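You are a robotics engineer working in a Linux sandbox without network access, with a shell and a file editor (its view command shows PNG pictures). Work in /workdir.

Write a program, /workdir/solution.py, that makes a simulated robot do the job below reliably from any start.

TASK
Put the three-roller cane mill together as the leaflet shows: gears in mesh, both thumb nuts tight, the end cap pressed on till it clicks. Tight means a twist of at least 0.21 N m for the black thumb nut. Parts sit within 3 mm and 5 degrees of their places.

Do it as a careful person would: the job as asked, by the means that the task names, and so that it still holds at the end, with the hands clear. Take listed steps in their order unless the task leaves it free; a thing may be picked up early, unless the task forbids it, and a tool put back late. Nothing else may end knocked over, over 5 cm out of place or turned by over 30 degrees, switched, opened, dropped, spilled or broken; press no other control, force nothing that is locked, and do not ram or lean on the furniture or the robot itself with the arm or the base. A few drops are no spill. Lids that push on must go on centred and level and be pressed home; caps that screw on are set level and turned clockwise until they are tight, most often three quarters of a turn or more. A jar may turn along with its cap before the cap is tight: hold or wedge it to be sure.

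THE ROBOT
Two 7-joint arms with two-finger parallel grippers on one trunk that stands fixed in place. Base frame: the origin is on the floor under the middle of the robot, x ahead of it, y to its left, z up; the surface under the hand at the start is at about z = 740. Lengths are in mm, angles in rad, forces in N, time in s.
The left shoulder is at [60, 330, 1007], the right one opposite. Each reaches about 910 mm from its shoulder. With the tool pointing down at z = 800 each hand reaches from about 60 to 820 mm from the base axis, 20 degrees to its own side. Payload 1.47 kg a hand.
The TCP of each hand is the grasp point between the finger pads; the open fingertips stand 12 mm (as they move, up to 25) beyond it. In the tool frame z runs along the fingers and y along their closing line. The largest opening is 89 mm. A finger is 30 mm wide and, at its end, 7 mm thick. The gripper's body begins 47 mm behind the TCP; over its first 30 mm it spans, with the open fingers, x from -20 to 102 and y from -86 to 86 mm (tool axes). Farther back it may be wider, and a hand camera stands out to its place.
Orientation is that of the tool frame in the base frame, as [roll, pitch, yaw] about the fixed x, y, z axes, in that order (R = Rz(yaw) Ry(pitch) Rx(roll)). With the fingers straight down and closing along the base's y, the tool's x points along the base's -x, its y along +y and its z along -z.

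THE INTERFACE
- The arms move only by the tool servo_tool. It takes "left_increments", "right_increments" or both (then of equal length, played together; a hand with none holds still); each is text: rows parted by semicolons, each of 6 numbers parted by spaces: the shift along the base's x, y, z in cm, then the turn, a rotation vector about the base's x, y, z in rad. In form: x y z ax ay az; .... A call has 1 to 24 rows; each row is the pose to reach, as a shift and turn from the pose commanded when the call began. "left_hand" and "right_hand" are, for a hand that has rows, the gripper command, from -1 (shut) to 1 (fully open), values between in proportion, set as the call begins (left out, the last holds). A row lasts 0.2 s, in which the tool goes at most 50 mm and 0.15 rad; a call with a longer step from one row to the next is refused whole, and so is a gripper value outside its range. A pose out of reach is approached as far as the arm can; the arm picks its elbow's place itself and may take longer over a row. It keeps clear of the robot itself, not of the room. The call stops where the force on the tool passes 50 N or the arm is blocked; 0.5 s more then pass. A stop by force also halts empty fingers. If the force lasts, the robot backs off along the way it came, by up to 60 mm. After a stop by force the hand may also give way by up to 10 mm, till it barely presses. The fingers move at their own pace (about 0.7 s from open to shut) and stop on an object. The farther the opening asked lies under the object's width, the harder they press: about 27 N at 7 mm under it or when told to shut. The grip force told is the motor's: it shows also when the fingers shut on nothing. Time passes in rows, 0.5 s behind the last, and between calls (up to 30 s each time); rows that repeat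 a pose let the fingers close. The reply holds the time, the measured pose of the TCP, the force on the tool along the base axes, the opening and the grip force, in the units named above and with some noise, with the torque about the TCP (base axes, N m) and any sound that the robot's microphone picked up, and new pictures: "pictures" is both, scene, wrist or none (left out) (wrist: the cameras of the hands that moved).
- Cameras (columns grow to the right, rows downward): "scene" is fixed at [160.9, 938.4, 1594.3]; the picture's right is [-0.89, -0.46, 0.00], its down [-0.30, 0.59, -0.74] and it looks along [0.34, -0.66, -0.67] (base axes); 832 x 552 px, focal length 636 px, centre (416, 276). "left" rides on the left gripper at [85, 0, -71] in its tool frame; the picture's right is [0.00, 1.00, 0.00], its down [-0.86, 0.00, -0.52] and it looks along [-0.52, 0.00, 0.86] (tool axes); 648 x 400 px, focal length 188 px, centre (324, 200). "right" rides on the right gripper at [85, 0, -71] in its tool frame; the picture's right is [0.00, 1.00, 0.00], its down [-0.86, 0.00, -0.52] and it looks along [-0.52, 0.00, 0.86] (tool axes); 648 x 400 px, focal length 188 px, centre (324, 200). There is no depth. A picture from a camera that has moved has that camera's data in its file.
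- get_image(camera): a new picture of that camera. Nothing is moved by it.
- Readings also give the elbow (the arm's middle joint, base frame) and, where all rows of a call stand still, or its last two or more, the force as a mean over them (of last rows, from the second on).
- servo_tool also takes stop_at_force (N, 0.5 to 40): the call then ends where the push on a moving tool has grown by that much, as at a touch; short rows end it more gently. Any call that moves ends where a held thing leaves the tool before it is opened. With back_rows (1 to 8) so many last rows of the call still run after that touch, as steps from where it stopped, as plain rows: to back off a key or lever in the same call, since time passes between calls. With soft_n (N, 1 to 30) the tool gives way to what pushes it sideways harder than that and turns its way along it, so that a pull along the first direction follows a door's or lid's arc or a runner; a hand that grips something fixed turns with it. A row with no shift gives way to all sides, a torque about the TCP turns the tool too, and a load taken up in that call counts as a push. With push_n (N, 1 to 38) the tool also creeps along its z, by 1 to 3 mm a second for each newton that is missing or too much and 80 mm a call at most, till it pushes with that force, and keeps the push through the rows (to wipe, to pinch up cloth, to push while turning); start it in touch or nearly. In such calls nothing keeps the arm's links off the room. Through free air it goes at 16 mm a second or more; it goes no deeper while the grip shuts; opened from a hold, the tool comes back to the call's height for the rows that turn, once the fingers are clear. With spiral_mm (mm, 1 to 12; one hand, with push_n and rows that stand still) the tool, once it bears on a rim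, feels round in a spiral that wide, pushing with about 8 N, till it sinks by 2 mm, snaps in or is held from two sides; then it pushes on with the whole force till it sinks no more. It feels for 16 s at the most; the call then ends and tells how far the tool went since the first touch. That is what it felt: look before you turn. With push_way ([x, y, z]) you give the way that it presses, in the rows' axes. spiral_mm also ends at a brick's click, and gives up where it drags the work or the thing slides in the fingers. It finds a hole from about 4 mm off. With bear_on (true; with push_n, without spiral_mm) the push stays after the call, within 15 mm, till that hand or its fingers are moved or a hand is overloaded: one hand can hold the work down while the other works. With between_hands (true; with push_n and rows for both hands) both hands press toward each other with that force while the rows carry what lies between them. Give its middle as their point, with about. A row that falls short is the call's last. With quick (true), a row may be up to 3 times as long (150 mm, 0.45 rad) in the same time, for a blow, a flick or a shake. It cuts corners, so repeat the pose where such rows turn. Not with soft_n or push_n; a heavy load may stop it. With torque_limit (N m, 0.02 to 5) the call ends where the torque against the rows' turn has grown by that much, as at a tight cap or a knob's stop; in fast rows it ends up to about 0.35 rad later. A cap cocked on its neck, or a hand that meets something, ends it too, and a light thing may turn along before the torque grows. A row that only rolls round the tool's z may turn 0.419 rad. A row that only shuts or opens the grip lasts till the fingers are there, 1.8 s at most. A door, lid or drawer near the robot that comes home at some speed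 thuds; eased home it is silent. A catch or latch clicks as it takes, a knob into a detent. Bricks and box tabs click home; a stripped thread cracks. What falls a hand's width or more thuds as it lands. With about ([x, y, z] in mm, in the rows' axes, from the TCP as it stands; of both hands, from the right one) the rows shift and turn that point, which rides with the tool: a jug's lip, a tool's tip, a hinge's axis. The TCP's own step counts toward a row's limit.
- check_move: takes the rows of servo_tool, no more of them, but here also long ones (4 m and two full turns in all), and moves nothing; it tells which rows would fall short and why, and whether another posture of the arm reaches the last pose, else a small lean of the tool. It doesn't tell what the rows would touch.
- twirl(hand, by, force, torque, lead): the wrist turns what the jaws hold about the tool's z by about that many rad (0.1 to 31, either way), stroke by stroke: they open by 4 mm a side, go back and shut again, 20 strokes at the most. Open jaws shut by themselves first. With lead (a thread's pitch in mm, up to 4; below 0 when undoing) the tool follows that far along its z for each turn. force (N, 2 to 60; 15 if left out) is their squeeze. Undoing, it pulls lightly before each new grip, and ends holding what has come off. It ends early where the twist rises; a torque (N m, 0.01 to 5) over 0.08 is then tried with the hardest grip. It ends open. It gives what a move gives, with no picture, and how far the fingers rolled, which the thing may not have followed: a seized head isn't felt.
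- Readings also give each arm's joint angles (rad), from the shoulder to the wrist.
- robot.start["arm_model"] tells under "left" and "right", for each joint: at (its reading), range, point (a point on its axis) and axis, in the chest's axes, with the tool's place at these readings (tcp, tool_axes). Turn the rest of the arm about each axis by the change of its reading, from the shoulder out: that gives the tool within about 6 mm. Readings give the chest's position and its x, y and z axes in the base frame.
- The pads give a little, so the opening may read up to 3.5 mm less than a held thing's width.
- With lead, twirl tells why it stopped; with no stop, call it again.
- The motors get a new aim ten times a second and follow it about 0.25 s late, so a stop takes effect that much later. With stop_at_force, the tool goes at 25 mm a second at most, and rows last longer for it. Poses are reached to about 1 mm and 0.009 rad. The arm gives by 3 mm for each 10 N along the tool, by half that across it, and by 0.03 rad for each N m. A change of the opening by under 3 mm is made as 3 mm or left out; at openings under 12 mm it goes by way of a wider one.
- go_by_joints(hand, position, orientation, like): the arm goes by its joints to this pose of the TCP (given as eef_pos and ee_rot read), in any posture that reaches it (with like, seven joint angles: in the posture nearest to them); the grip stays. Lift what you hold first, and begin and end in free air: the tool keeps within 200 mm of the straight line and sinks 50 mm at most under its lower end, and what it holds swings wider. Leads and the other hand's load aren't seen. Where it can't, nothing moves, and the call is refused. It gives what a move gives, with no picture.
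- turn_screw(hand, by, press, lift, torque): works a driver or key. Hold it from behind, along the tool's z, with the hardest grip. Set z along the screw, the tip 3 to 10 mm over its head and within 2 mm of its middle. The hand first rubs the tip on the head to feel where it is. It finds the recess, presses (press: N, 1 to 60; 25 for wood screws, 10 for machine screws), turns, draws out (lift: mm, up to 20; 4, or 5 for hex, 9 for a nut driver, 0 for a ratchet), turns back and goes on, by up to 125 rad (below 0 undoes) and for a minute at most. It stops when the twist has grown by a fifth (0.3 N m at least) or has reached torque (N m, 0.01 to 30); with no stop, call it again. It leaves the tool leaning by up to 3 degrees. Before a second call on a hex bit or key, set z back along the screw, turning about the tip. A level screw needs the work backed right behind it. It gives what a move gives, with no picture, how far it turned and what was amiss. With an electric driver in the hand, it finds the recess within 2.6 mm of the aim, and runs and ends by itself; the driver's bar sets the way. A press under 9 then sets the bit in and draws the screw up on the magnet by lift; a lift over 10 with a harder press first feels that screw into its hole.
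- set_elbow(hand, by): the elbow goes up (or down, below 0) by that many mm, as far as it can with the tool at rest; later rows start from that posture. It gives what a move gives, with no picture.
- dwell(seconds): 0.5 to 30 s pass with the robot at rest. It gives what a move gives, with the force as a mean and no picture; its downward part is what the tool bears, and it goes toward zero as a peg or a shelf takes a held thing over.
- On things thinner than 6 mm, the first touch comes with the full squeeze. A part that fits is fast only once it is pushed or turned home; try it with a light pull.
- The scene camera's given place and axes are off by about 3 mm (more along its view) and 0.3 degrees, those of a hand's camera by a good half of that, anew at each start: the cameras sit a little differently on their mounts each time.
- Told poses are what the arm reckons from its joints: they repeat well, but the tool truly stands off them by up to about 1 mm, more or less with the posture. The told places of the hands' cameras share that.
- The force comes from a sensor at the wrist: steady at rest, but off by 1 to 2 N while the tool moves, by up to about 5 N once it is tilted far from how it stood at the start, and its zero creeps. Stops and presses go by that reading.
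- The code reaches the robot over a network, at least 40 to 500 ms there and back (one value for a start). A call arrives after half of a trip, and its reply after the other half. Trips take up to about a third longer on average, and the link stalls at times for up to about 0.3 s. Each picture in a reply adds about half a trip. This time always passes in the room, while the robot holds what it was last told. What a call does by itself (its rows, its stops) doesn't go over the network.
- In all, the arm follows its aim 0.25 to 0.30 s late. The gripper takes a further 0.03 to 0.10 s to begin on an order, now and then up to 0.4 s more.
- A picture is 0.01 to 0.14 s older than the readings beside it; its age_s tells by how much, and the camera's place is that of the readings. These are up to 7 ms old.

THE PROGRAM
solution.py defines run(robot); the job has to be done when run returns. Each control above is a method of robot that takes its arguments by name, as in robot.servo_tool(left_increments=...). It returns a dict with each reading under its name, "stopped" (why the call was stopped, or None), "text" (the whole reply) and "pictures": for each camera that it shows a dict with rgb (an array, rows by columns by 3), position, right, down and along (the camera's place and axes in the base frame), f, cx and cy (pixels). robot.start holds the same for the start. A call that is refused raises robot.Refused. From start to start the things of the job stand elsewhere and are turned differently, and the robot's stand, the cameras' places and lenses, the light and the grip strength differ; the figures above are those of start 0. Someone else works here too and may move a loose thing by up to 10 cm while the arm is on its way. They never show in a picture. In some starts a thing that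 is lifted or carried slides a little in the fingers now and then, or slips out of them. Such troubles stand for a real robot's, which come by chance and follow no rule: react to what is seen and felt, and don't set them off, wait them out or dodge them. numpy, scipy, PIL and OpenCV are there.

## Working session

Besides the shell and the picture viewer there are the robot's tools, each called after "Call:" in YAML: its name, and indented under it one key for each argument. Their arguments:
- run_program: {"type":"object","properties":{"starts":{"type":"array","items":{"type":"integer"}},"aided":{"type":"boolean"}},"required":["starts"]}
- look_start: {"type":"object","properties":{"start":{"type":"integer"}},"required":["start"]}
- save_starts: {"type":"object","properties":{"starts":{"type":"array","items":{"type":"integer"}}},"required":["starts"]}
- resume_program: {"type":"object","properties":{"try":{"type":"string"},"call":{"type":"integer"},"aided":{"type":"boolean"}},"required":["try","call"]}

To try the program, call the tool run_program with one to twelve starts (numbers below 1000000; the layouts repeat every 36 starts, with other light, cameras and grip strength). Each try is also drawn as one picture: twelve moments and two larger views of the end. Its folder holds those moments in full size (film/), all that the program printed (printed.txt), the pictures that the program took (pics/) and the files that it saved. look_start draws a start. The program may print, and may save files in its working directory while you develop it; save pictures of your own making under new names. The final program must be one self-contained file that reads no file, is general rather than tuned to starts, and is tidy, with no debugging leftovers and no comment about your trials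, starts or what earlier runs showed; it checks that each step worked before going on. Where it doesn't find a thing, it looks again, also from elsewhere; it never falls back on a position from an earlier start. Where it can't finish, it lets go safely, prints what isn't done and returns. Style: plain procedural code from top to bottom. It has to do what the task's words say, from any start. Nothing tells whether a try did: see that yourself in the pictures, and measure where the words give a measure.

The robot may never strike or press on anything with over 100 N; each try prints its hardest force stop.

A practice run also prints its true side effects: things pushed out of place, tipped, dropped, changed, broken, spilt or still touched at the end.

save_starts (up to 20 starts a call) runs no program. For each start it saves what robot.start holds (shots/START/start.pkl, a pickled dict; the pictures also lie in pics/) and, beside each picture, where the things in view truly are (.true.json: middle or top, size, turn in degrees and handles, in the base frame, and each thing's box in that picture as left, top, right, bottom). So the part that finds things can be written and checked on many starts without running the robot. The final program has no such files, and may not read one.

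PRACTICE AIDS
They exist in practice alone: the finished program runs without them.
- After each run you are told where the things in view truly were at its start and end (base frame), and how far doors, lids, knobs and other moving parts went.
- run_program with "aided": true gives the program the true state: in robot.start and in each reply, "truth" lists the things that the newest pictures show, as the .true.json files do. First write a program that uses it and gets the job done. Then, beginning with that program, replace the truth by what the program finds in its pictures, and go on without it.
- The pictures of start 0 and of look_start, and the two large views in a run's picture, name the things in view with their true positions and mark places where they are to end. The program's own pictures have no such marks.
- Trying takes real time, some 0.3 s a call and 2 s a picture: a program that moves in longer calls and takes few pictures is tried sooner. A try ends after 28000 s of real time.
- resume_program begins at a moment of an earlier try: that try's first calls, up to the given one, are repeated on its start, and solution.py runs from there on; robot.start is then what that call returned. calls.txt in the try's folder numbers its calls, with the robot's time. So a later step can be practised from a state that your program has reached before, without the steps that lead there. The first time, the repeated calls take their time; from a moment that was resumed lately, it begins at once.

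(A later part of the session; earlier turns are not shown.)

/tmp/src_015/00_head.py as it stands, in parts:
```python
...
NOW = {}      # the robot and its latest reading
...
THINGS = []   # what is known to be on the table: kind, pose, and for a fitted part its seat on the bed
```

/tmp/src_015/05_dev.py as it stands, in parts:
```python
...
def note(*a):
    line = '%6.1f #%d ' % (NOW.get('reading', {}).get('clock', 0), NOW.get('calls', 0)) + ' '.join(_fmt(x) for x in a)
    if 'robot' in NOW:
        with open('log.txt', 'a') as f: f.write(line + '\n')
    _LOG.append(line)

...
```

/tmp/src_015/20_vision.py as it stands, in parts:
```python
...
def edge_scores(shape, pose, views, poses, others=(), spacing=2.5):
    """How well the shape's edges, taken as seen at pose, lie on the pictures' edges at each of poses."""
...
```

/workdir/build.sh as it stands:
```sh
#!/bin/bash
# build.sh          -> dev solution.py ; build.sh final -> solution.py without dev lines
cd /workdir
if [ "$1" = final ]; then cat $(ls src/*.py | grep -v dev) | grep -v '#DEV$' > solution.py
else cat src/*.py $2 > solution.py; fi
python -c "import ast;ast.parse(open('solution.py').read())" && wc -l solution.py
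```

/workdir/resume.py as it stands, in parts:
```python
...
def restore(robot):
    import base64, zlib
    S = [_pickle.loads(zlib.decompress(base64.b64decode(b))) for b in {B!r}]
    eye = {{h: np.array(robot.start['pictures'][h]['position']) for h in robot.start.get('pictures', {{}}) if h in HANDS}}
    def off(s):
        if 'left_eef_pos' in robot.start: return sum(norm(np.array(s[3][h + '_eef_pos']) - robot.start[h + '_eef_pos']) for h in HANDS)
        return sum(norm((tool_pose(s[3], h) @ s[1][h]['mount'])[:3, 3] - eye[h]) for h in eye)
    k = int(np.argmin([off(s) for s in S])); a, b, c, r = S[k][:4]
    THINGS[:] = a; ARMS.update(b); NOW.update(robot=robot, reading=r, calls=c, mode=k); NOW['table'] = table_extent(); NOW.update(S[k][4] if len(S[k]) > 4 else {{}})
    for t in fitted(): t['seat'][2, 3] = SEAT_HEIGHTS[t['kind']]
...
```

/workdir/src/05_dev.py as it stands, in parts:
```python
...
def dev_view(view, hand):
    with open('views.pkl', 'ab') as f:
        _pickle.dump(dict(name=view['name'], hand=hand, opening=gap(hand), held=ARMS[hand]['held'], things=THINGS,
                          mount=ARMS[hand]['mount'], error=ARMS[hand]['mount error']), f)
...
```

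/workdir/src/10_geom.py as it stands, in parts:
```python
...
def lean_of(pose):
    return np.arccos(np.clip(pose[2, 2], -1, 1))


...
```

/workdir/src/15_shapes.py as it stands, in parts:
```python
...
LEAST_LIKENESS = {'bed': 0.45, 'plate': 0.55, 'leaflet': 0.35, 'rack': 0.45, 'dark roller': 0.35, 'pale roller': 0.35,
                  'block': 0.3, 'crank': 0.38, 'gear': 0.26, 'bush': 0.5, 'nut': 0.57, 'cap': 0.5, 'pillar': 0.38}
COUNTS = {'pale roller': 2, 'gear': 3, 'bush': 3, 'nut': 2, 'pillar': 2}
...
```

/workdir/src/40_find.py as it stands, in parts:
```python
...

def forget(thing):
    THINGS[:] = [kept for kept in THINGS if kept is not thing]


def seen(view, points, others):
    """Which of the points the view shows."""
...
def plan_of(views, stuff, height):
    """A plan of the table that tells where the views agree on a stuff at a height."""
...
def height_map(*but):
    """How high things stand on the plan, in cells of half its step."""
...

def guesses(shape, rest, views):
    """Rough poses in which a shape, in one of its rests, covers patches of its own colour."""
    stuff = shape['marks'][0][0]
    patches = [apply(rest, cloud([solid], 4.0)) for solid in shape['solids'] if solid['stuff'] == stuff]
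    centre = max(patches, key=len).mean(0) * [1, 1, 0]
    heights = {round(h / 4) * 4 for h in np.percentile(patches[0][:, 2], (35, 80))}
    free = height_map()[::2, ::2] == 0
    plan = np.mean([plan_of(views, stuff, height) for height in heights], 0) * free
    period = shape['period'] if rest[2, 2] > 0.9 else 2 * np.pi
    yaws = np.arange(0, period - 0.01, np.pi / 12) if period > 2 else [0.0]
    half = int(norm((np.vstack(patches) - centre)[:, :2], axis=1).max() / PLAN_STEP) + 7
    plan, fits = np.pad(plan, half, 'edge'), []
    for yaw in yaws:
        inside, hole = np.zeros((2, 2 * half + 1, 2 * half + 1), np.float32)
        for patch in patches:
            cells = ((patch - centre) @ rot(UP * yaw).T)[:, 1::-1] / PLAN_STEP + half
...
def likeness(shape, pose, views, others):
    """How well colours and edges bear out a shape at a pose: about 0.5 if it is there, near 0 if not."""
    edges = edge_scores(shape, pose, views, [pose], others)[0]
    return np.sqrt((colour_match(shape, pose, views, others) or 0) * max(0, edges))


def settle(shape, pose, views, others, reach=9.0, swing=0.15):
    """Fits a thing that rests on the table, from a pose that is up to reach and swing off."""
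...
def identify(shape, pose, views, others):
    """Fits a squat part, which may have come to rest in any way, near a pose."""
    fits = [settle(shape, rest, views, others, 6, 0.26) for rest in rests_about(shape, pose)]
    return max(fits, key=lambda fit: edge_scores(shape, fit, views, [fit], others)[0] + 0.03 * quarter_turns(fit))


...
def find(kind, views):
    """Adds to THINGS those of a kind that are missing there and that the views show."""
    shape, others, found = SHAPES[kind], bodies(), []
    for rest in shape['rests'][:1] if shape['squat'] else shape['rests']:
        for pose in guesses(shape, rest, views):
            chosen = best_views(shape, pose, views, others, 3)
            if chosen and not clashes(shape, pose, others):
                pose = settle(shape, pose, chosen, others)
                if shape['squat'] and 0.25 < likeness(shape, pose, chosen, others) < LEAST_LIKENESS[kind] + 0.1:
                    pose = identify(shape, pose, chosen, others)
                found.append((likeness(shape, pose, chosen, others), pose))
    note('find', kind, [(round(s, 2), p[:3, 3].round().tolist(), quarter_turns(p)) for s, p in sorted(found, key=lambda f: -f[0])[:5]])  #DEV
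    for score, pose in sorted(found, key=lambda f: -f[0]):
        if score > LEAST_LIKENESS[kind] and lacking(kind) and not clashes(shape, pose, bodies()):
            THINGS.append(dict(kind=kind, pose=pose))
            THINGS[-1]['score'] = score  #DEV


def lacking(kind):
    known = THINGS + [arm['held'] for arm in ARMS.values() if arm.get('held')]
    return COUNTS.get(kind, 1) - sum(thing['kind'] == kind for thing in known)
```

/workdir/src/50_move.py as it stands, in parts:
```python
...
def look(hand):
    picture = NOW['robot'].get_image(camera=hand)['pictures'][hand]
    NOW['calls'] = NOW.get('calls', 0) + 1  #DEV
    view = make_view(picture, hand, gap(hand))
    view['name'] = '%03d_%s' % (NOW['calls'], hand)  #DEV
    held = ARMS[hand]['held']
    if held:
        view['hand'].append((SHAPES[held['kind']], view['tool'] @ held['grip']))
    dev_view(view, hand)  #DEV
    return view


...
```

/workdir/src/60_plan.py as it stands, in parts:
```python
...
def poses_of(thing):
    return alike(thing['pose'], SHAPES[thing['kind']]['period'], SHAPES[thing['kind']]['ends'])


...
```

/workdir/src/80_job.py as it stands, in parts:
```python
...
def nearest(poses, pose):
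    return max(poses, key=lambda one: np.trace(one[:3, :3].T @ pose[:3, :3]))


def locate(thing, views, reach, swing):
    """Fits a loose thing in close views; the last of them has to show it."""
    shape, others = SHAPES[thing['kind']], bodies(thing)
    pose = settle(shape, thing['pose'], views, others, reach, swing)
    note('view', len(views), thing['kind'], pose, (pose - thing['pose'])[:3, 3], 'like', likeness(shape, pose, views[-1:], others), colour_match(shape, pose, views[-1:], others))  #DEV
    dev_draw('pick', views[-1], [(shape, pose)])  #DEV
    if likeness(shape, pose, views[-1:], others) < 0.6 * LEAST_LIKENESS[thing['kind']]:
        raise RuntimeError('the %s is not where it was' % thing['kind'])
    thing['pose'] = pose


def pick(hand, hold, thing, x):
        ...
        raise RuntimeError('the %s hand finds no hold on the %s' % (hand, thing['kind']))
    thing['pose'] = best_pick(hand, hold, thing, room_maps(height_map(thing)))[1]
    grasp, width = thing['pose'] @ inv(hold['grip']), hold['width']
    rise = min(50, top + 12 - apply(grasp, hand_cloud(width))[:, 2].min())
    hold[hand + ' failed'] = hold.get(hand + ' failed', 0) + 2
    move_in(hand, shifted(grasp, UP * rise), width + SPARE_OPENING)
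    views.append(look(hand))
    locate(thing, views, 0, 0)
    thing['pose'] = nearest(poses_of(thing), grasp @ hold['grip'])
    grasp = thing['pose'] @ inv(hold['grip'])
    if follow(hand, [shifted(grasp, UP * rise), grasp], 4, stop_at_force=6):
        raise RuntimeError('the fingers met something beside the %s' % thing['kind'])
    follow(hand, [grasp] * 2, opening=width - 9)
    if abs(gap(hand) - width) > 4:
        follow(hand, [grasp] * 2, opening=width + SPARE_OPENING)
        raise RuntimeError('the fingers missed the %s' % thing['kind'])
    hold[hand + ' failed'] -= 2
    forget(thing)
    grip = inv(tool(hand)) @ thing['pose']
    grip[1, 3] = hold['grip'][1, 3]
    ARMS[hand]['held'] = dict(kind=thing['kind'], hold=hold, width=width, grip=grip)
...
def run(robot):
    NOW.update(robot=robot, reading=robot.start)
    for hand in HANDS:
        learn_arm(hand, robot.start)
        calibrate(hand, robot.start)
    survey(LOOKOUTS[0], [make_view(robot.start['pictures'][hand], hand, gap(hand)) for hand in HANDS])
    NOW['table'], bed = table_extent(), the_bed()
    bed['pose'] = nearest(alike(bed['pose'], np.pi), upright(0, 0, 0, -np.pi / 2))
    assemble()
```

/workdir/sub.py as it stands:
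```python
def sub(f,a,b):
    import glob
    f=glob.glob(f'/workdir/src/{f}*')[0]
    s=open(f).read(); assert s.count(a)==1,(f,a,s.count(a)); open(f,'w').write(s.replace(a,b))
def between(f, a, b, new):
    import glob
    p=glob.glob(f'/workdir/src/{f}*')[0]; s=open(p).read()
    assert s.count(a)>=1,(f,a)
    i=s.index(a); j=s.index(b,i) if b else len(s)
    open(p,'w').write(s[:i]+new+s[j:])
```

```bash
cd /workdir && cat > /tmp/e.py <<'EOF'
from sub import *
sub('40',"""def guesses(shape, rest, views):
    \"\"\"Rough poses in which a shape, in one of its rests, covers patches of its own colour.\"\"\"
""","""def bare_places(views):
    \"\"\"The cells of the plan where nothing known stands, and that have the table's colour around them.\"\"\"
    taken = height_map()[::2, ::2] > 0
    table = cv2.morphologyEx(np.uint8(taken | (plan_of(views, 'table', 0) > 0.4)), cv2.MORPH_OPEN, np.ones((5, 5)))
    return (cv2.morphologyEx(table, cv2.MORPH_CLOSE, np.ones((25, 25))) > 0) & ~taken


def guesses(shape, rest, views):
    \"\"\"Rough poses in which a shape, in one of its rests, covers patches of its own colour.\"\"\"
""")
sub('40',"    free = height_map()[::2, ::2] == 0\n","    free = bare_places(views) if shape['radius'] < 100 else height_map()[::2, ::2] == 0\n")
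sub('40',"settle(shape, rest, views, others, 6, 0.26)","settle(shape, rest, views, others, 9, 0.26)")
sub('40',"if shape['squat'] and 0.25 < likeness","if shape['squat'] and 0.2 < likeness")
sub('40',"found.append((likeness(shape, pose, chosen, others), pose))","found.append((likeness(shape, pose, chosen, others) * 0.75 ** times_missed(kind, pose), pose))")
sub('40',"def lacking(kind):","""def times_missed(kind, pose):
    \"\"\"How often a close look has shown no such thing at that place.\"\"\"
    return sum(gone['kind'] == kind and norm((gone['pose'] - pose)[:2, 3]) < 15 for gone in NOW['missed'])


def lacking(kind):""")
sub('15',"'bush': 0.5, 'nut': 0.57, 'cap': 0.5, 'pillar': 0.38","'bush': 0.43, 'nut': 0.43, 'cap': 0.43, 'pillar': 0.36")
sub('80',"""    pose = settle(shape, thing['pose'], views, others, reach, swing)
    note('view'""","""    pose = settle(shape, thing['pose'], views, others, reach, swing)
    if shape['squat'] and edge_scores(shape, pose, views, [pose], others)[0] < 0.6:
        pose = identify(shape, pose, views, others)
    note('view'""")
sub('80',"""        raise RuntimeError('the %s is not where it was' % thing['kind'])
    thing['pose'] = pose
""","""        forget(thing)
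        NOW['missed'].append(thing)
        raise RuntimeError('the %s is not where it was' % thing['kind'])
    thing['pose'] = pose
""")
sub('80',"""    thing['pose'] = nearest(poses_of(thing), grasp @ hold['grip'])
    grasp = thing['pose'] @ inv(hold['grip'])
""","""    thing['pose'] = nearest(poses_of(thing), grasp @ hold['grip'])
    if lean_of(inv(thing['pose']) @ grasp @ hold['grip']) > 0.25:
        raise RuntimeError('the %s lies otherwise than it seemed' % thing['kind'])
    grasp = thing['pose'] @ inv(hold['grip'])
""")
sub('80',"NOW.update(robot=robot, reading=robot.start)","NOW.update(robot=robot, reading=robot.start, missed=[])")
EOF
PYTHONPATH=. python /tmp/e.py; echo "NOW['missed']=[]" >> dev.py; sed -i "s/THINGS\[:\] = a; /NOW['missed'] = []; THINGS[:] = a; /" resume.py; (python tchaos.py 0 3 > /tmp/a.txt & python tchaos.py 5 12 > /tmp/b.txt; wait; cat /tmp/a.txt /tmp/b.txt | grep -v "^   truth" | cut -c1-200)
```

```text
0 6s MISSING []
    bush [((0.56), [617.0, 544.0, 740.0], 0), ((0.54), [571.0, 527.0, 740.0], 0), ((0.49), [485.0, 417.0, 762.0], 2)]
    nut [((0.78), [573.0, -6.0, 740.0], 0), ((0.72), [527.0, 132.0, 740.0], 0)]
    cap [((0.78), [524.0, -28.0, 740.0], 0)]
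    pillar [((0.5), [455.0, 80.0, 752.0], 1), ((0.5), [523.0, 50.0, 753.0], 1), ((0.5), [544.0, 348.0, 752.0], 1), ((0.48), [470.0, 358.0, 752.0], 1), ((0.32), [241.0, 375.0, 740.0], 0)]
   bush 0.56 lean 0 (180, array([ 2., -3., -0.]))
   bush 0.54 lean 0 (70, array([ 3.,  4., -3.]))
   bush 0.49 lean 180 (70, array([ 3.,  2., -3.]))
   nut 0.78 lean 0 (0, array([0., 2., 1.]))
   nut 0.72 lean 0 (0, array([1., 1., 1.]))
   cap 0.78 lean 0 None
   pillar 0.50 lean 89 (90, array([1., 3., 1.]))
3 13s MISSING []
    crank [((0.42), [331.0, -260.0, 756.0], 1), ((0.31), [349.0, -262.0, 756.0], 1), ((0.31), [372.0, -138.0, 754.0], 1), ((0.29), [345.0, -130.0, 756.0], 1), ((0.25), [356.0, -167.0, 742.0], 0)]
    bush [((0.69), [551.0, 434.0, 762.0], 2), ((0.65), [424.0, 294.0, 762.0], 2), ((0.62), [628.0, 166.0, 740.0], 0)]
    nut [((0.62), [470.0, -64.0, 740.0], 0), ((0.6), [472.0, -157.0, 740.0], 0), ((0.35), [283.0, -105.0, 755.0], 1)]
    cap [((0.67), [328.0, -127.0, 740.0], 0), ((0.22), [774.0, 780.0, 756.0], 2), ((0.18), [806.0, 782.0, 740.0], 0), ((0.16), [816.0, 815.0, 740.0], 0)]
    pillar [((0.55), [612.0, 200.0, 752.0], 1), ((0.55), [655.0, 266.0, 754.0], 1), ((0.53), [581.0, 267.0, 753.0], 1), ((0.51), [729.0, 257.0, 753.0], 1), ((0.39), [683.0, 263.0, 753.0], 1)]
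   crank 0.42 lean 90 (87, array([ 0., -2., -0.]))
   bush 0.69 lean 180 (180, array([ 1., -2., -0.]))
   bush 0.65 lean 180 (180, array([ 2., -3.,  0.]))
   bush 0.62 lean 0 (180, array([-0., -4., -0.]))
   nut 0.62 lean 0 (0, array([ 2., -1.,  1.]))
   nut 0.60 lean 0 (0, array([ 0., -2.,  1.]))
   cap 0.67 lean 0 None
   pillar 0.55 lean 90 (90, array([ 1., -2.,  1.]))
   pillar 0.55 lean 91 (90, array([ 1., -2.,  1.]))
5 13s MISSING [('crank', 1)]
    block [((0.64), [535.0, -199.0, 740.0], 0), ((0.17), [483.0, 63.0, 740.0], 0)]
    crank [((0.2), [264.0, 432.0, 754.0], 1), ((0.2), [259.0, 469.0, 754.0], 1), ((0.19), [136.0, 449.0, 756.0], 1), ((0.16), [485.0, 19.0, 739.0], 0), ((0.13), [491.0, 22.0, 740.0], 0)]
    bush [((0.68), [538.0, 351.0, 762.0], 2), ((0.53), [495.0, 403.0, 740.0], 0), ((0.53), [512.0, -39.0, 762.0], 2)]
    nut [((0.76), [648.0, 311.0, 740.0], 0), ((0.49), [485.0, 18.0, 755.0], 2)]
    cap [((0.63), [478.0, 143.0, 740.0], 0), ((0.15), [819.0, 838.0, 740.0], 0)]
    pillar [((0.44), [662.0, -43.0, 751.0], 1), ((0.41), [717.0, 320.0, 752.0], 1), ((0.4), [588.0, -42.0, 750.0], 1), ((0.35), [789.0, 325.0, 752.0], 1), ((0.32), [343.0, 809.0, 752.0], 1)]
   block 0.64 lean 0 None
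   bush 0.68 lean 180 (180, array([ 2.,  2., -0.]))
   bush 0.53 lean 0 (70, array([ 0.,  0., -3.]))
   bush 0.53 lean 180 (70, array([-0.,  2., -3.]))
   nut 0.76 lean 0 (0, array([1., 3., 0.]))
   nut 0.49 lean 180 (180, array([1., 2., 0.]))
   cap 0.63 lean 0 None
   pillar 0.44 lean 91 (90, array([ 1.,  1., -1.]))
   pillar 0.41 lean 90 (90, array([1., 7., 0.]))
12 6s MISSING []
    bush [((0.66), [527.0, 329.0, 762.0], 2), ((0.59), [612.0, 321.0, 740.0], 0), ((0.59), [624.0, 444.0, 740.0], 0)]
    nut [((0.71), [533.0, 276.0, 740.0], 0), ((0.46), [625.0, -17.0, 756.0], 1)]
    cap [((0.65), [594.0, -30.0, 740.0], 0)]
    pillar [((0.48), [546.0, 470.0, 752.0], 1), ((0.28), [858.0, 38.0, 740.0], 0), ((0.27), [610.0, 506.0, 753.0], 1), ((0.18), [369.0, -121.0, 740.0], 0), ((0.18), [392.0, 24.0, 740.0], 0)]
   bush 0.66 lean 180 (180, array([ 1., -4., -0.]))
   bush 0.59 lean 0 (70, array([ 0., -2., -3.]))
   bush 0.59 lean 0 (70, array([ 3., -4., -3.]))
   nut 0.71 lean 0 (0, array([ 1., -4.,  0.]))
   nut 0.46 lean 91 (90, array([ 2., -0., -1.]))
   cap 0.65 lean 0 None
   pillar 0.48 lean 90 (90, array([ 1., -3., -0.]))
```

```bash
cd /workdir && cat > /tmp/e.py <<'EOF'
from sub import *
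sub('80',"if shape['squat'] and edge_scores(shape, pose, views, [pose], others)[0] < 0.6:","if shape['squat']:")
sub('50',"""    picture = NOW['robot'].get_image(camera=hand)['pictures'][hand]
""","""    reply = NOW['robot'].get_image(camera=hand)
    picture = reply['pictures'][hand]
    NOW['truth'] = reply.get('truth')  #DEV
""")
sub('05',"things=THINGS,","things=THINGS, truth=NOW.get('truth'),")
EOF
PYTHONPATH=. python /tmp/e.py; ./build.sh
```

```text
1699 solution.py
```

Call:
run_program:
  starts: [2,4,6,9]
  aided: true

```text
start 2: the program ran to its end; ended at 1422 s after 504 calls; force stops 0; side effects: none; picture: runs/017_start2/film.png
truly, at the start (base frame, mm): red mill bed middle [599.0, 206.0, 798.0], turned -92.0 degrees; pale short roller middle [427.0, 458.0, 799.0], turned -106.0 degrees; brass bush middle [708.0, 654.0, 751.0], turned 127.0 degrees; yellow gear middle [723.0, 231.0, 746.0], turned -161.0 degrees; dark long roller middle [571.0, 470.0, 763.0], turned -89.0 degrees; brass bush middle [530.0, 437.0, 751.0], turned 63.0 degrees; yellow gear middle [747.0, 9.0, 746.0], turned 45.0 degrees; pale short roller middle [544.0, 515.0, 799.0], turned 116.0 degrees; brass bush middle [426.0, 380.0, 751.0], turned -92.0 degrees; yellow gear middle [799.0, -216.0, 746.0], turned -159.0 degrees; aluminium pillar middle [499.0, 244.0, 777.0], turned 57.0 degrees; aluminium pillar middle [390.0, 267.0, 777.0], turned -22.0 degrees; red bridge plate middle [403.0, 40.0, 747.0], turned -81.0 degrees; mill crank middle [496.0, 73.0, 767.0], turned 75.0 degrees; black thumb nut middle [694.0, 133.0, 747.0], turned 79.0 degrees; black thumb nut middle [715.0, -91.0, 747.0], turned -104.0 degrees
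truly, at the end (base frame, mm): red mill bed middle [599.0, 206.0, 798.0], turned -92.0 degrees; pale short roller middle [600.0, 253.0, 816.0], turned -166.0 degrees; yellow gear middle [597.0, 156.0, 863.0], turned -75.0 degrees; dark long roller middle [598.0, 205.0, 826.0], turned 88.0 degrees; brass bush middle [600.0, 253.0, 846.0], turned 46.0 degrees; yellow gear middle [600.0, 253.0, 863.0], turned 13.0 degrees; pale short roller middle [597.0, 157.0, 816.0], turned 103.0 degrees; brass bush middle [598.0, 205.0, 846.0], turned -109.0 degrees; yellow gear middle [597.0, 205.0, 863.0], turned 178.0 degrees; aluminium pillar middle [602.0, 324.0, 797.0], turned 72.0 degrees; aluminium pillar middle [595.0, 88.0, 797.0], turned -33.0 degrees; red bridge plate middle [598.0, 205.0, 841.0], turned -92.0 degrees; mill crank middle [522.0, 55.0, 754.0], turned 118.0 degrees; black thumb nut middle [602.0, 324.0, 855.0], turned 137.0 degrees; black thumb nut middle [595.0, 88.0, 855.0], turned -32.0 degrees; green end cap middle [562.0, -328.0, 748.0], turned -165.0 degrees
Trying again: the crank slipped out of the fingers
Trying again: the crank is not where it was
Trying again: the crank is not where it was
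Trying again: no crank is found that a hand can take
Trying again: no crank is found that a hand can take
Trying again: no crank is found that a hand can take
Trying again: no crank is found that a hand can take
Trying again: no crank is found that a hand can take

start 4: the program ran to its end; ended at 1218 s after 445 calls; force stops 0; side effects: none; picture: runs/017_start4/film.png
truly, at the start (base frame, mm): red mill bed middle [593.0, 194.0, 798.0], turned -89.0 degrees; pale short roller middle [819.0, 504.0, 799.0], turned 136.0 degrees; brass bush middle [485.0, 232.0, 751.0], turned -23.0 degrees; yellow gear middle [729.0, 203.0, 746.0], turned 11.0 degrees; dark long roller middle [486.0, 387.0, 810.0], turned -137.0 degrees; brass bush middle [485.0, 621.0, 751.0], turned 99.0 degrees; yellow gear middle [710.0, 65.0, 746.0], turned -53.0 degrees; pale short roller middle [520.0, 485.0, 763.0], turned 93.0 degrees; brass bush middle [462.0, 160.0, 751.0], turned 3.0 degrees; yellow gear middle [809.0, -157.0, 746.0], turned 98.0 degrees; aluminium pillar middle [850.0, 414.0, 777.0], turned -112.0 degrees; aluminium pillar middle [622.0, 618.0, 777.0], turned 64.0 degrees; red bridge plate middle [369.0, 315.0, 747.0], turned -89.0 degrees; mill crank middle [416.0, 52.0, 767.0], turned 45.0 degrees; black thumb nut middle [582.0, 7.0, 747.0], turned 69.0 degrees; black thumb nut middle [725.0, -96.0, 747.0], turned -105.0 degrees
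truly, at the end (base frame, mm): red mill bed middle [593.0, 194.0, 798.0], turned -89.0 degrees; pale short roller middle [592.0, 243.0, 816.0], turned 16.0 degrees; yellow gear middle [593.0, 146.0, 863.0], turned -74.0 degrees; dark long roller middle [592.0, 194.0, 827.0], turned -179.0 degrees; yellow gear middle [591.0, 243.0, 863.0], turned -76.0 degrees; pale short roller middle [593.0, 146.0, 815.0], turned -164.0 degrees; brass bush middle [593.0, 146.0, 846.0], turned 18.0 degrees; yellow gear middle [591.0, 193.0, 863.0], turned -178.0 degrees; aluminium pillar middle [595.0, 76.0, 797.0], turned 164.0 degrees; aluminium pillar middle [591.0, 312.0, 797.0], turned 20.0 degrees; red bridge plate middle [593.0, 194.0, 841.0], turned -89.0 degrees; mill crank middle [592.0, 134.0, 897.0], turned -89.0 degrees; black thumb nut middle [592.0, 312.0, 855.0], turned 160.0 degrees; black thumb nut middle [595.0, 76.0, 855.0], turned -43.0 degrees; green end cap middle [591.0, 193.0, 897.0], turned 153.0 degrees; wooden roller holder middle [622.0, 465.0, 749.0], turned -91.0 degrees
Trying again: the gear slipped out of the fingers

start 6: the program ran to its end; ended at 1181 s after 402 calls; force stops 0; side effects: none; picture: runs/017_start6/film.png
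truly, at the start (base frame, mm): red mill bed middle [540.0, 250.0, 798.0], turned -90.0 degrees; pale short roller middle [486.0, 627.0, 799.0], turned 29.0 degrees; brass bush middle [429.0, 398.0, 751.0], turned 77.0 degrees; yellow gear middle [697.0, 91.0, 746.0], turned -12.0 degrees; dark long roller middle [717.0, 510.0, 810.0], turned -160.0 degrees; brass bush middle [636.0, 318.0, 751.0], turned 115.0 degrees; yellow gear middle [512.0, -201.0, 746.0], turned -81.0 degrees; pale short roller middle [507.0, 562.0, 763.0], turned -89.0 degrees; brass bush middle [673.0, 415.0, 751.0], turned 88.0 degrees; yellow gear middle [698.0, -181.0, 746.0], turned -110.0 degrees; aluminium pillar middle [506.0, 440.0, 777.0], turned 84.0 degrees; aluminium pillar middle [416.0, 497.0, 777.0], turned 17.0 degrees; red bridge plate middle [396.0, 220.0, 747.0], turned -65.0 degrees; mill crank middle [418.0, -53.0, 771.0], turned -101.0 degrees; black thumb nut middle [683.0, -57.0, 747.0], turned 59.0 degrees; black thumb nut middle [486.0, -44.0, 747.0], turned -109.0 degrees
truly, at the end (base frame, mm): red mill bed middle [540.0, 250.0, 798.0], turned -90.0 degrees; pale short roller middle [541.0, 298.0, 816.0], turned 15.0 degrees; yellow gear middle [541.0, 202.0, 863.0], turned -74.0 degrees; dark long roller middle [539.0, 250.0, 827.0], turned 180.0 degrees; brass bush middle [541.0, 202.0, 846.0], turned 73.0 degrees; yellow gear middle [541.0, 298.0, 863.0], turned -76.0 degrees; pale short roller middle [540.0, 202.0, 815.0], turned -75.0 degrees; yellow gear middle [539.0, 250.0, 863.0], turned -91.0 degrees; aluminium pillar middle [541.0, 132.0, 797.0], turned 53.0 degrees; aluminium pillar middle [540.0, 368.0, 797.0], turned -28.0 degrees; red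 bridge plate middle [540.0, 251.0, 841.0], turned -90.0 degrees; mill crank middle [539.0, 191.0, 898.0], turned -90.0 degrees; black thumb nut middle [540.0, 132.0, 855.0], turned 135.0 degrees; black thumb nut middle [540.0, 368.0, 855.0], turned -52.0 degrees; green end cap middle [539.0, 250.0, 897.0], turned -26.0 degrees; wooden roller holder middle [610.0, 550.0, 749.0], turned -90.0 degrees

start 9: the program ran to its end; ended at 1498 s after 552 calls; force stops 0; side effects: none; picture: runs/017_start9/film.png
truly, at the start (base frame, mm): red mill bed middle [583.0, 158.0, 798.0], turned -94.0 degrees; pale short roller middle [537.0, 536.0, 799.0], turned 169.0 degrees; brass bush middle [703.0, 255.0, 751.0], turned 74.0 degrees; yellow gear middle [493.0, -49.0, 746.0], turned -17.0 degrees; dark long roller middle [592.0, 440.0, 766.0], turned -71.0 degrees; brass bush middle [540.0, 425.0, 751.0], turned 6.0 degrees; yellow gear middle [398.0, -80.0, 746.0], turned -152.0 degrees; pale short roller middle [408.0, 437.0, 799.0], turned -21.0 degrees; brass bush middle [496.0, 661.0, 751.0], turned 91.0 degrees; yellow gear middle [723.0, -95.0, 746.0], turned 81.0 degrees; aluminium pillar middle [724.0, 325.0, 777.0], turned -151.0 degrees; aluminium pillar middle [483.0, 361.0, 777.0], turned 86.0 degrees; red bridge plate middle [466.0, 197.0, 747.0], turned -87.0 degrees; mill crank middle [724.0, 122.0, 767.0], turned 63.0 degrees; black thumb nut middle [819.0, -130.0, 747.0], turned 155.0 degrees; black thumb nut middle [446.0, 22.0, 747.0], turned 5.0 degrees
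truly, at the end (base frame, mm): red mill bed middle [582.0, 158.0, 798.0], turned -94.0 degrees; pale short roller middle [579.0, 110.0, 816.0], turned 101.0 degrees; yellow gear middle [585.0, 207.0, 863.0], turned -79.0 degrees; dark long roller middle [582.0, 158.0, 827.0], turned -5.0 degrees; yellow gear middle [578.0, 110.0, 863.0], turned -79.0 degrees; pale short roller middle [585.0, 206.0, 816.0], turned -79.0 degrees; brass bush middle [578.0, 110.0, 846.0], turned 50.0 degrees; yellow gear middle [582.0, 157.0, 863.0], turned 86.0 degrees; aluminium pillar middle [591.0, 276.0, 797.0], turned -170.0 degrees; aluminium pillar middle [574.0, 41.0, 797.0], turned 51.0 degrees; red bridge plate middle [582.0, 158.0, 841.0], turned -94.0 degrees; mill crank middle [576.0, 99.0, 897.0], turned -95.0 degrees; black thumb nut middle [574.0, 40.0, 855.0], turned -116.0 degrees; black thumb nut middle [590.0, 276.0, 855.0], turned 87.0 degrees; green end cap middle [581.0, 157.0, 897.0], turned -121.0 degrees; wooden roller holder middle [707.0, 540.0, 749.0], turned -67.0 degrees
Trying again: the pale roller does not go in
Trying again: the dark roller slipped out of the fingers
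solution.py:31: UserWarning: Gimbal lock detected. Setting third angle to zero since it is not possible to uniquely determine all angles.
  line = '%6.1f #%d ' % (NOW.get('reading', {}).get('clock', 0), NOW.get('calls', 0)) + ' '.join(_fmt(x) for x in a)
Trying again: the dark roller slipped out of the fingers
Trying again: the crank slipped out of the fingers
```

```bash
cd /workdir; ./lg 017_start2 'STEP|TROUBLE|find crank|view . crank|resurvey crank|travel left' 220 | tail -42; ls runs/017_start2 | grep -i crank; ls runs/017_start2 | tail -30 | tr '\n' ' '
```

```text
1196.7 #427 find crank [((0.42),[521.0,-11.0,756.0],1),((0.37),[538.0,-3.0,756.0],1),((0.34),[485.0,118.0,751.0],1),((0.33),[462.0,98.0,755.0],1),((0.25),[480.0,105.0,740.0],0)]
1196.7 #427 STEP crank 0 cost 36.08 left 4.50 <521.3 -10.9 755.7|90.0 2.0 117.7>
1196.7 #427 travel left heights [240,216,194,174,154,181,201,163,81]
1213.5 #430 view 1 crank <521.4 -11.3 754.6|90.0 0.2 117.7> [0.05,-0.49,-1.16] like 0.57 0.68
1215.9 #432 view 2 crank <521.2 -11.1 755.0|90.0 1.4 117.6> [-0.2,0.25,0.4] like 0.00 None
1215.9 #432 TROUBLE the crank is not where it was
1218.3 #433 travel left heights [101,187,179,215,251,287,327]
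1232.9 #437 travel left heights [327,325,323,322,321,320]
1238.0 #439 travel left heights [319,319,319,320]
1241.9 #441 travel left heights [320,320,320,320]
1245.6 #443 find crank [((0.33),[538.0,-3.0,756.0],1),((0.32),[489.0,114.0,755.0],1),((0.28),[522.0,-10.0,757.0],1),((0.27),[512.0,67.0,757.0],1),((0.24),[472.0,108.0,757.0],1)]
1245.6 #443 TROUBLE no crank is found that a hand can take
1245.6 #443 travel left heights [320,324,327]
1271.6 #451 travel left heights [327,313,300,286,273,259,245]
1277.0 #453 travel left heights [240,251,255,251,240]
1281.1 #455 travel left heights [240,272,283,271,240]
1285.2 #457 travel left heights [239,276,293,290,267]
1289.7 #459 travel left heights [240,251,256,255,248]
1294.2 #461 travel left heights [240,255,257,246]
1297.9 #463 find crank [((0.37),[538.0,-3.0,755.0],1),((0.35),[490.0,109.0,752.0],1),((0.33),[461.0,98.0,755.0],1),((0.32),[521.0,-11.0,755.0],1),((0.26),[480.0,105.0,742.0],0)]
1297.9 #463 TROUBLE no crank is found that a hand can take
1297.9 #463 travel left heights [240,274,301,322]
1320.0 #467 travel left heights [328,326,324,322,321,320]
1324.8 #469 travel left heights [320,320,319,320,320]
1329.0 #471 travel left heights [320,320,320,320]
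1332.7 #473 find crank [((0.33),[489.0,114.0,754.0],1),((0.31),[538.0,-2.0,756.0],1),((0.28),[522.0,-10.0,757.0],1),((0.28),[512.0,68.0,758.0],1),((0.25),[472.0,107.0,757.0],1)]
1332.7 #473 TROUBLE no crank is found that a hand can take
1332.7 #473 travel left heights [320,324,327]
1359.8 #481 travel left heights [327,313,300,286,273,259,245]
1365.2 #483 travel left heights [240,252,255,251,240]
1369.3 #485 travel left heights [240,271,282,271,240]
1373.4 #487 travel left heights [240,276,293,290,266]
1378.0 #489 travel left heights [240,251,256,255,248]
1382.5 #491 travel left heights [240,256,258,247]
1386.2 #493 find crank [((0.37),[538.0,-3.0,756.0],1),((0.36),[490.0,109.0,753.0],1),((0.35),[463.0,100.0,751.0],1),((0.32),[521.0,-11.0,756.0],1),((0.27),[482.0,99.0,739.0],0)]
1386.2 #493 TROUBLE no crank is found that a hand can take
1397.1 #494 travel left heights [270,297,316,327]
1409.7 #498 travel left heights [327,325,323,322,321,320]
1414.4 #500 travel left heights [320,320,319,320]
1418.3 #502 travel left heights [320,320,320,320]
1422.1 #504 find crank [((0.33),[493.0,106.0,754.0],1),((0.32),[538.0,-3.0,756.0],1),((0.28),[522.0,-10.0,757.0],1),((0.28),[512.0,68.0,756.0],1),((0.24),[472.0,108.0,757.0],1)]
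1422.1 #504 TROUBLE no crank is found that a hand can take
pics printed.txt solution.py state_013.pkl state_030.pkl state_048.pkl state_066.pkl state_084.pkl state_103.pkl state_123.pkl state_147.pkl state_166.pkl state_183.pkl state_199.pkl state_217.pkl state_241.pkl state_267.pkl state_292.pkl state_312.pkl state_334.pkl state_355.pkl state_380.pkl state_389.pkl state_406.pkl state_432.pkl state_443.pkl state_463.pkl state_473.pkl state_493.pkl views.pkl 
```

```bash
cd /workdir && for s in 4 9; do echo == $s; ./lg 017_start$s 'STEP|TROUBLE|SPOT' 150; done;  for s in 2 4 9; do grep -B6 "TROUBLE.*slipped" runs/017_start$s/log.txt | sed 's/ q \[[^]]*\]//' | cut -c1-260; done
```

```text
== 4
  39.2 #13 STEP dark roller 0 cost 0.03 left 0.00 <483.0 388.4 739.5|0.0 0.0 -0.0>
  83.5 #30 STEP pale roller -48 cost 2.87 left 2.00 <815.8 506.2 740.0|-0.0 0.0 -0.0>
 114.8 #49 STEP pale roller 48 cost 15.44 left 4.00 <577.8 489.9 762.1|0.6 89.3 -176.7>
 139.1 #59 SPOT pale roller <499.0 486.0 740.0|0.0 0.0 15.0> <493.7 484.9 793.1|178.8 -60.1 15.7>
 161.7 #68 STEP pale roller 48 cost 0.15 left 0.00 <498.3 487.0 739.8|0.0 -0.0 0.0>
 200.8 #88 STEP pillar -118 cost 0.05 left 0.00 <618.6 620.5 740.3|0.0 -0.0 0.0>
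 240.6 #108 STEP pillar 118 cost 2.89 left 2.00 <848.3 415.9 740.0|-0.0 0.0 0.0>
 279.6 #128 STEP plate 0 cost 0.41 left 0.00 <368.9 315.5 741.3|-0.0 -0.0 91.4>
 321.5 #150 STEP bush 0 cost 0.01 left 0.00 <484.7 232.6 740.5|0.0 -0.0 -0.0>
 368.9 #171 STEP bush -48 cost 0.08 left 0.00 <481.4 622.4 739.9|0.0 -0.0 0.0>
 414.0 #191 STEP bush 48 cost 0.01 left 0.00 <461.0 160.6 740.5|0.0 -0.0 0.0>
 451.2 #208 STEP nut -118 cost 1.21 left 0.00 <580.2 7.5 739.9|0.0 0.0 0.0>
 638.9 #233 STEP nut 118 cost 1.27 right 0.00 <723.9 -96.4 739.8|0.0 -0.0 -0.0>
 857.8 #264 STEP gear 48 cost 0.27 left 0.00 <726.8 205.1 739.2|0.0 0.0 10.6>
 871.6 #273 TROUBLE the gear slipped out of the fingers
 909.3 #287 STEP gear 48 cost 0.35 left 0.00 <720.0 204.2 739.1|-0.0 0.0 8.0>
 946.4 #310 STEP gear -48 cost 0.33 left 0.00 <708.3 66.6 738.3|-0.0 -0.0 36.8>
 984.7 #334 STEP gear 0 cost 13.11 right 2.00 <807.3 -154.6 739.5|-0.0 -0.0 6.0>
1002.8 #343 SPOT gear <487.0 -12.0 740.0|0.0 0.0 0.0> <487.2 -11.9 767.2|-180.0 -28.6 30.5>
1029.2 #355 STEP gear 0 cost 0.45 left 0.00 <486.8 -13.3 739.3|0.1 -0.3 0.2>
1080.1 #378 STEP crank 0 cost 3.85 left 0.00 <371.0 10.0 739.5|0.0 4.8 44.9>
1129.7 #402 STEP cap 0 cost 9.02 right 0.00 <691.8 -161.3 739.5|-0.0 -0.0 0.0>
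1148.7 #411 SPOT cap <475.0 -9.0 740.0|0.0 0.0 60.0> <474.2 -10.3 767.0|-180.0 0.4 60.0>
1163.5 #420 STEP cap 0 cost 0.03 left 0.00 <474.4 -10.5 740.3|0.0 -0.0 -0.0>
== 9
  42.1 #14 STEP pale roller -48 cost 0.01 left 0.00 <408.6 439.0 740.0|0.0 0.0 -0.0>
  86.2 #31 STEP pale roller 48 cost 0.01 left 0.00 <536.2 537.7 740.2|-0.0 -0.0 -0.0>
 171.6 #58 TROUBLE the pale roller does not go in
 173.8 #59 SPOT pale roller <523.0 531.0 740.0|0.0 0.0 -30.0> <519.1 533.1 836.4|-179.5 -0.5 -30.1>
 218.7 #78 STEP pale roller 48 cost 0.03 left 0.00 <521.2 535.0 739.9|0.0 -0.0 0.0>
 252.0 #96 STEP dark roller 0 cost 13.18 left 4.00 <658.3 465.3 762.5|0.7 87.4 -159.9>
 267.8 #105 SPOT dark roller <640.0 387.0 740.0|0.0 0.0 90.0> <639.9 391.8 798.2|-179.9 45.8 89.8>
 274.2 #106 TROUBLE the dark roller slipped out of the fingers
 331.1 #130 STEP dark roller 0 cost 30.40 left 5.00 <676.5 422.8 761.9|0.1 89.6 -105.1>
 355.7 #139 SPOT dark roller <567.0 387.0 762.4|-0.0 90.0 0.0> <614.4 387.2 767.7|-179.8 -44.4 -0.5>
 359.6 #140 TROUBLE the dark roller slipped out of the fingers
 390.5 #152 STEP dark roller 0 cost 21.93 left 4.25 <651.2 476.3 763.1|-0.3 89.7 -77.0>
 410.2 #160 SPOT dark roller <640.0 387.0 740.0|0.0 0.0 0.0> <633.4 386.9 792.4|179.8 -59.6 0.2>
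 428.3 #169 STEP dark roller 0 cost 0.18 left 0.00 <638.7 387.4 739.7|-0.0 -0.0 0.0>
 455.3 #186 STEP pillar -118 cost 0.07 left 0.00 <722.3 325.8 739.3|-0.0 0.0 0.0>
 493.0 #205 STEP pillar 118 cost 0.04 left 0.00 <481.4 363.4 740.1|0.0 -0.0 0.0>
 531.5 #225 STEP plate 0 cost 0.11 left 0.00 <464.0 198.4 738.7|-0.0 -0.0 93.0>
 574.0 #248 STEP bush 0 cost 0.02 left 0.00 <539.1 427.2 739.9|0.0 -0.0 0.0>
 618.8 #268 STEP bush -48 cost 0.03 left 0.00 <702.1 256.2 738.4|0.0 -0.0 -0.0>
 656.8 #285 STEP bush 48 cost 0.04 left 0.00 <495.3 663.5 740.1|0.0 -0.0 0.0>
 705.4 #304 STEP nut -118 cost 0.19 left 0.00 <443.6 23.2 738.3|0.0 -0.0 0.0>
 901.2 #329 STEP nut 118 cost 11.11 right 2.00 <817.8 -131.3 739.1|-0.0 0.0 -0.0>
 922.5 #339 SPOT nut <433.0 57.0 740.0|0.0 0.0 45.0> <431.8 55.8 770.7|-179.9 -28.2 44.9>
 941.2 #348 STEP nut 118 cost 0.18 left 0.00 <432.2 55.5 739.5|0.0 -0.0 0.0>
1143.0 #376 STEP gear 48 cost 0.26 left 0.00 <395.6 -79.8 738.8|-0.0 -0.0 58.2>
1202.2 #402 STEP gear -48 cost 1.31 left 0.00 <490.7 -47.9 738.8|-0.0 -0.0 -16.6>
1245.5 #426 STEP gear 0 cost 9.12 right 0.00 <721.1 -94.7 738.9|-0.0 -0.0 -9.7>
1265.0 #435 SPOT gear <436.0 -12.0 740.0|0.0 0.0 0.0> <434.5 -11.9 762.3|180.0 0.2 -0.0>
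1291.3 #447 STEP gear 0 cost 0.57 left 0.00 <435.6 -13.6 740.0|0.2 -0.1 -0.1>
1330.2 #468 STEP crank 0 cost 3.79 left 0.00 <695.2 68.9 738.4|0.0 4.6 62.8>
1344.7 #477 TROUBLE the crank slipped out of the fingers
1377.0 #490 STEP crank 0 cost 3.80 left 0.00 <693.4 68.8 739.3|-0.0 4.8 62.2>
1427.4 #513 STEP cap 0 cost 9.72 left 1.00 <728.8 -0.3 738.4|-0.0 -0.0 0.0>
1442.8 #521 SPOT cap <436.0 -9.0 740.0|0.0 0.0 -45.0> <435.2 -8.1 769.2|-179.9 -14.3 -45.3>
1457.9 #530 STEP cap 0 cost 0.01 left 0.00 <435.6 -7.3 740.2|-0.0 0.0 -0.0>
1092.3 #385   follow left 14 <488.3 47.0 768.0|-179.8 -5.3 -105.4> err [0.4, -0.21, 0.18] F [0.2, 0.1, 0.7] op 30.40 0.10  
1093.4 #386   follow left 2 <488.3 47.2 768.0|-179.8 -5.3 -105.4> err [0.4, -0.01, 0.18] F [0.4, 0.4, 0.6] op 16.10 23.20  
1093.4 #387 held fresh crank change [1.04, -0.06, -0.03] [-0.01, -0.05, -0.44] share 0.65 edges 0.58
1094.9 #388   follow left 3 <487.5 47.4 779.6|-179.8 -5.4 -105.3> err [-0.8, 0.2, -0.4] F [0.3, 0.1, -2.0] op 16.10 23.50  
1094.9 #388 travel left heights [72, 97, 117, 132, 133, 132, 132, 132, 131, 153, 168, 168, 173, 179]
1097.8 #389   follow left 45 <506.3 43.9 849.1|177.9 -4.8 -83.3> err [-88.66, -75.49, -74.83] F [0.1, 0.1, 0.5] op 6.80 0.10 stopped in row 8 (left hand): the held thing left the tool; the commanded pose is now the measured one 
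1097.8 #389 TROUBLE the crank slipped out of the fingers
 866.9 #269   follow left 7 <726.7 205.1 763.4|-180.0 -0.1 11.4> err [0.45, 0.82, 0.75] F [0.0, -0.3, 1.0] op 69.30 0.10  
 867.9 #270   follow left 2 <726.0 204.5 762.1|-180.0 0.0 11.4> err [-0.25, 0.22, -0.55] F [0.2, 0.1, 0.5] op 54.80 17.40  
 867.9 #271 held fresh gear change [-2.63, 0.01, -0.02] [-0.04, 0.15, -0.0] share 0.69 edges 0.54
 869.2 #272   follow left 3 <725.6 203.5 773.7|-180.0 0.0 11.4> err [-0.4, -1.0, -0.4] F [0.0, -0.3, -0.9] op 54.80 17.50  
 869.2 #272 travel left heights [37, 68, 122, 175, 193, 193]
 871.6 #273   follow left 21 <694.0 202.3 826.6|180.0 0.0 -3.8> err [156.05, -13.41, -92.47] F [0.1, -0.4, 0.2] op 46.40 0.10 stopped in row 7 (left hand): the held thing left the tool; the commanded pose is now the measured one 
 871.6 #273 TROUBLE the gear slipped out of the fingers
 266.3 #103   follow left 2 <603.7 445.2 772.6|-179.7 -41.6 19.1> err [-0.09, -0.51, -0.13] F [-0.6, 0.9, 0.5] op 46.10 22.40  
 266.3 #104 held fresh dark roller change [-1.15, 0.24, -0.03] [-0.02, -0.1, 0.0] share 0.56 edges 0.47
 267.8 #105   follow left 3 <603.9 445.4 784.8|-179.8 -41.5 19.1> err [0.2, 0.2, 0.2] F [-0.2, 0.0, -2.9] op 46.10 21.80  
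 267.8 #105 SPOT dark roller <640.0 387.0 740.0|0.0 0.0 90.0> <639.9 391.8 798.2|-179.9 45.8 89.8>
 267.8 #105 travel left heights [48, 49, 54, 58, 64, 70, 73, 74, 77]
 274.2 #106   follow left 28 <643.3 402.7 815.2|174.5 38.9 85.1> err [3.3, 10.75, -1.61] F [-0.2, 0.1, 0.5] op 36.50 0.00 stopped in row 24 (left hand): the held thing left the tool; the commanded pose is now the measured one 
 274.2 #106 TROUBLE the dark roller slipped out of the fingers
--
 354.2 #137   follow left 2 <666.1 376.0 771.2|-179.8 -43.1 -105.3> err [-0.17, -0.44, 0.39] F [-1.3, -0.7, 2.5] op 45.60 22.10  
 354.2 #138 held fresh dark roller change [-0.26, 0.42, 0.02] [0.02, -0.1, 0.0] share 0.46 edges 0.40
 355.7 #139   follow left 3 <665.9 377.0 782.5|179.9 -43.0 -105.0> err [-0.2, 1.0, -0.7] F [0.3, 0.6, -3.3] op 45.60 21.60  
 355.7 #139 SPOT dark roller <567.0 387.0 762.4|-0.0 90.0 0.0> <614.4 387.2 767.7|-179.8 -44.4 -0.5>
 355.7 #139 travel left heights [68, 48, 58, 70, 76, 92, 85, 74, 60, 44]
 359.6 #140   follow left 34 <662.3 429.4 809.5|173.7 -13.6 -60.2> err [48.1, 42.4, 22.19] F [0.9, 0.2, 0.6] op 36.80 0.20 stopped in row 13 (left hand): the held thing left the tool; the commanded pose is now the measured one 
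 359.6 #140 TROUBLE the dark roller slipped out of the fingers
--
1340.2 #473   follow left 14 <711.9 99.3 768.6|179.8 -5.3 -117.0> err [0.43, -0.02, 0.28] F [-0.4, 0.1, 0.7] op 30.40 0.10  
1341.2 #474   follow left 2 <711.6 99.4 768.5|-180.0 -5.5 -117.5> err [0.13, 0.08, 0.18] F [-0.7, 0.8, 2.0] op 16.00 21.10  
1341.2 #475 held fresh crank change [-0.76, -0.2, -0.16] [-0.02, -0.25, -0.63] share 0.67 edges 0.55
1342.6 #476   follow left 3 <711.0 99.3 780.4|179.9 -6.0 -117.6> err [-0.6, -0.1, -0.1] F [-0.3, -0.1, -1.5] op 16.00 20.30  
1342.6 #476 travel left heights [44, 43, 43, 66, 136, 165, 163, 156, 155, 114, 129, 149, 162, 179, 184]
1344.7 #477   follow left 52 <706.9 92.3 783.6|178.8 -5.4 -106.0> err [131.24, 18.63, -140.38] F [-0.4, -0.1, 0.7] op 7.20 0.00 stopped in row 5 (left hand): the held thing left the tool; the commanded pose is now the measured one 
1344.7 #477 TROUBLE the crank slipped out of the fingers
```

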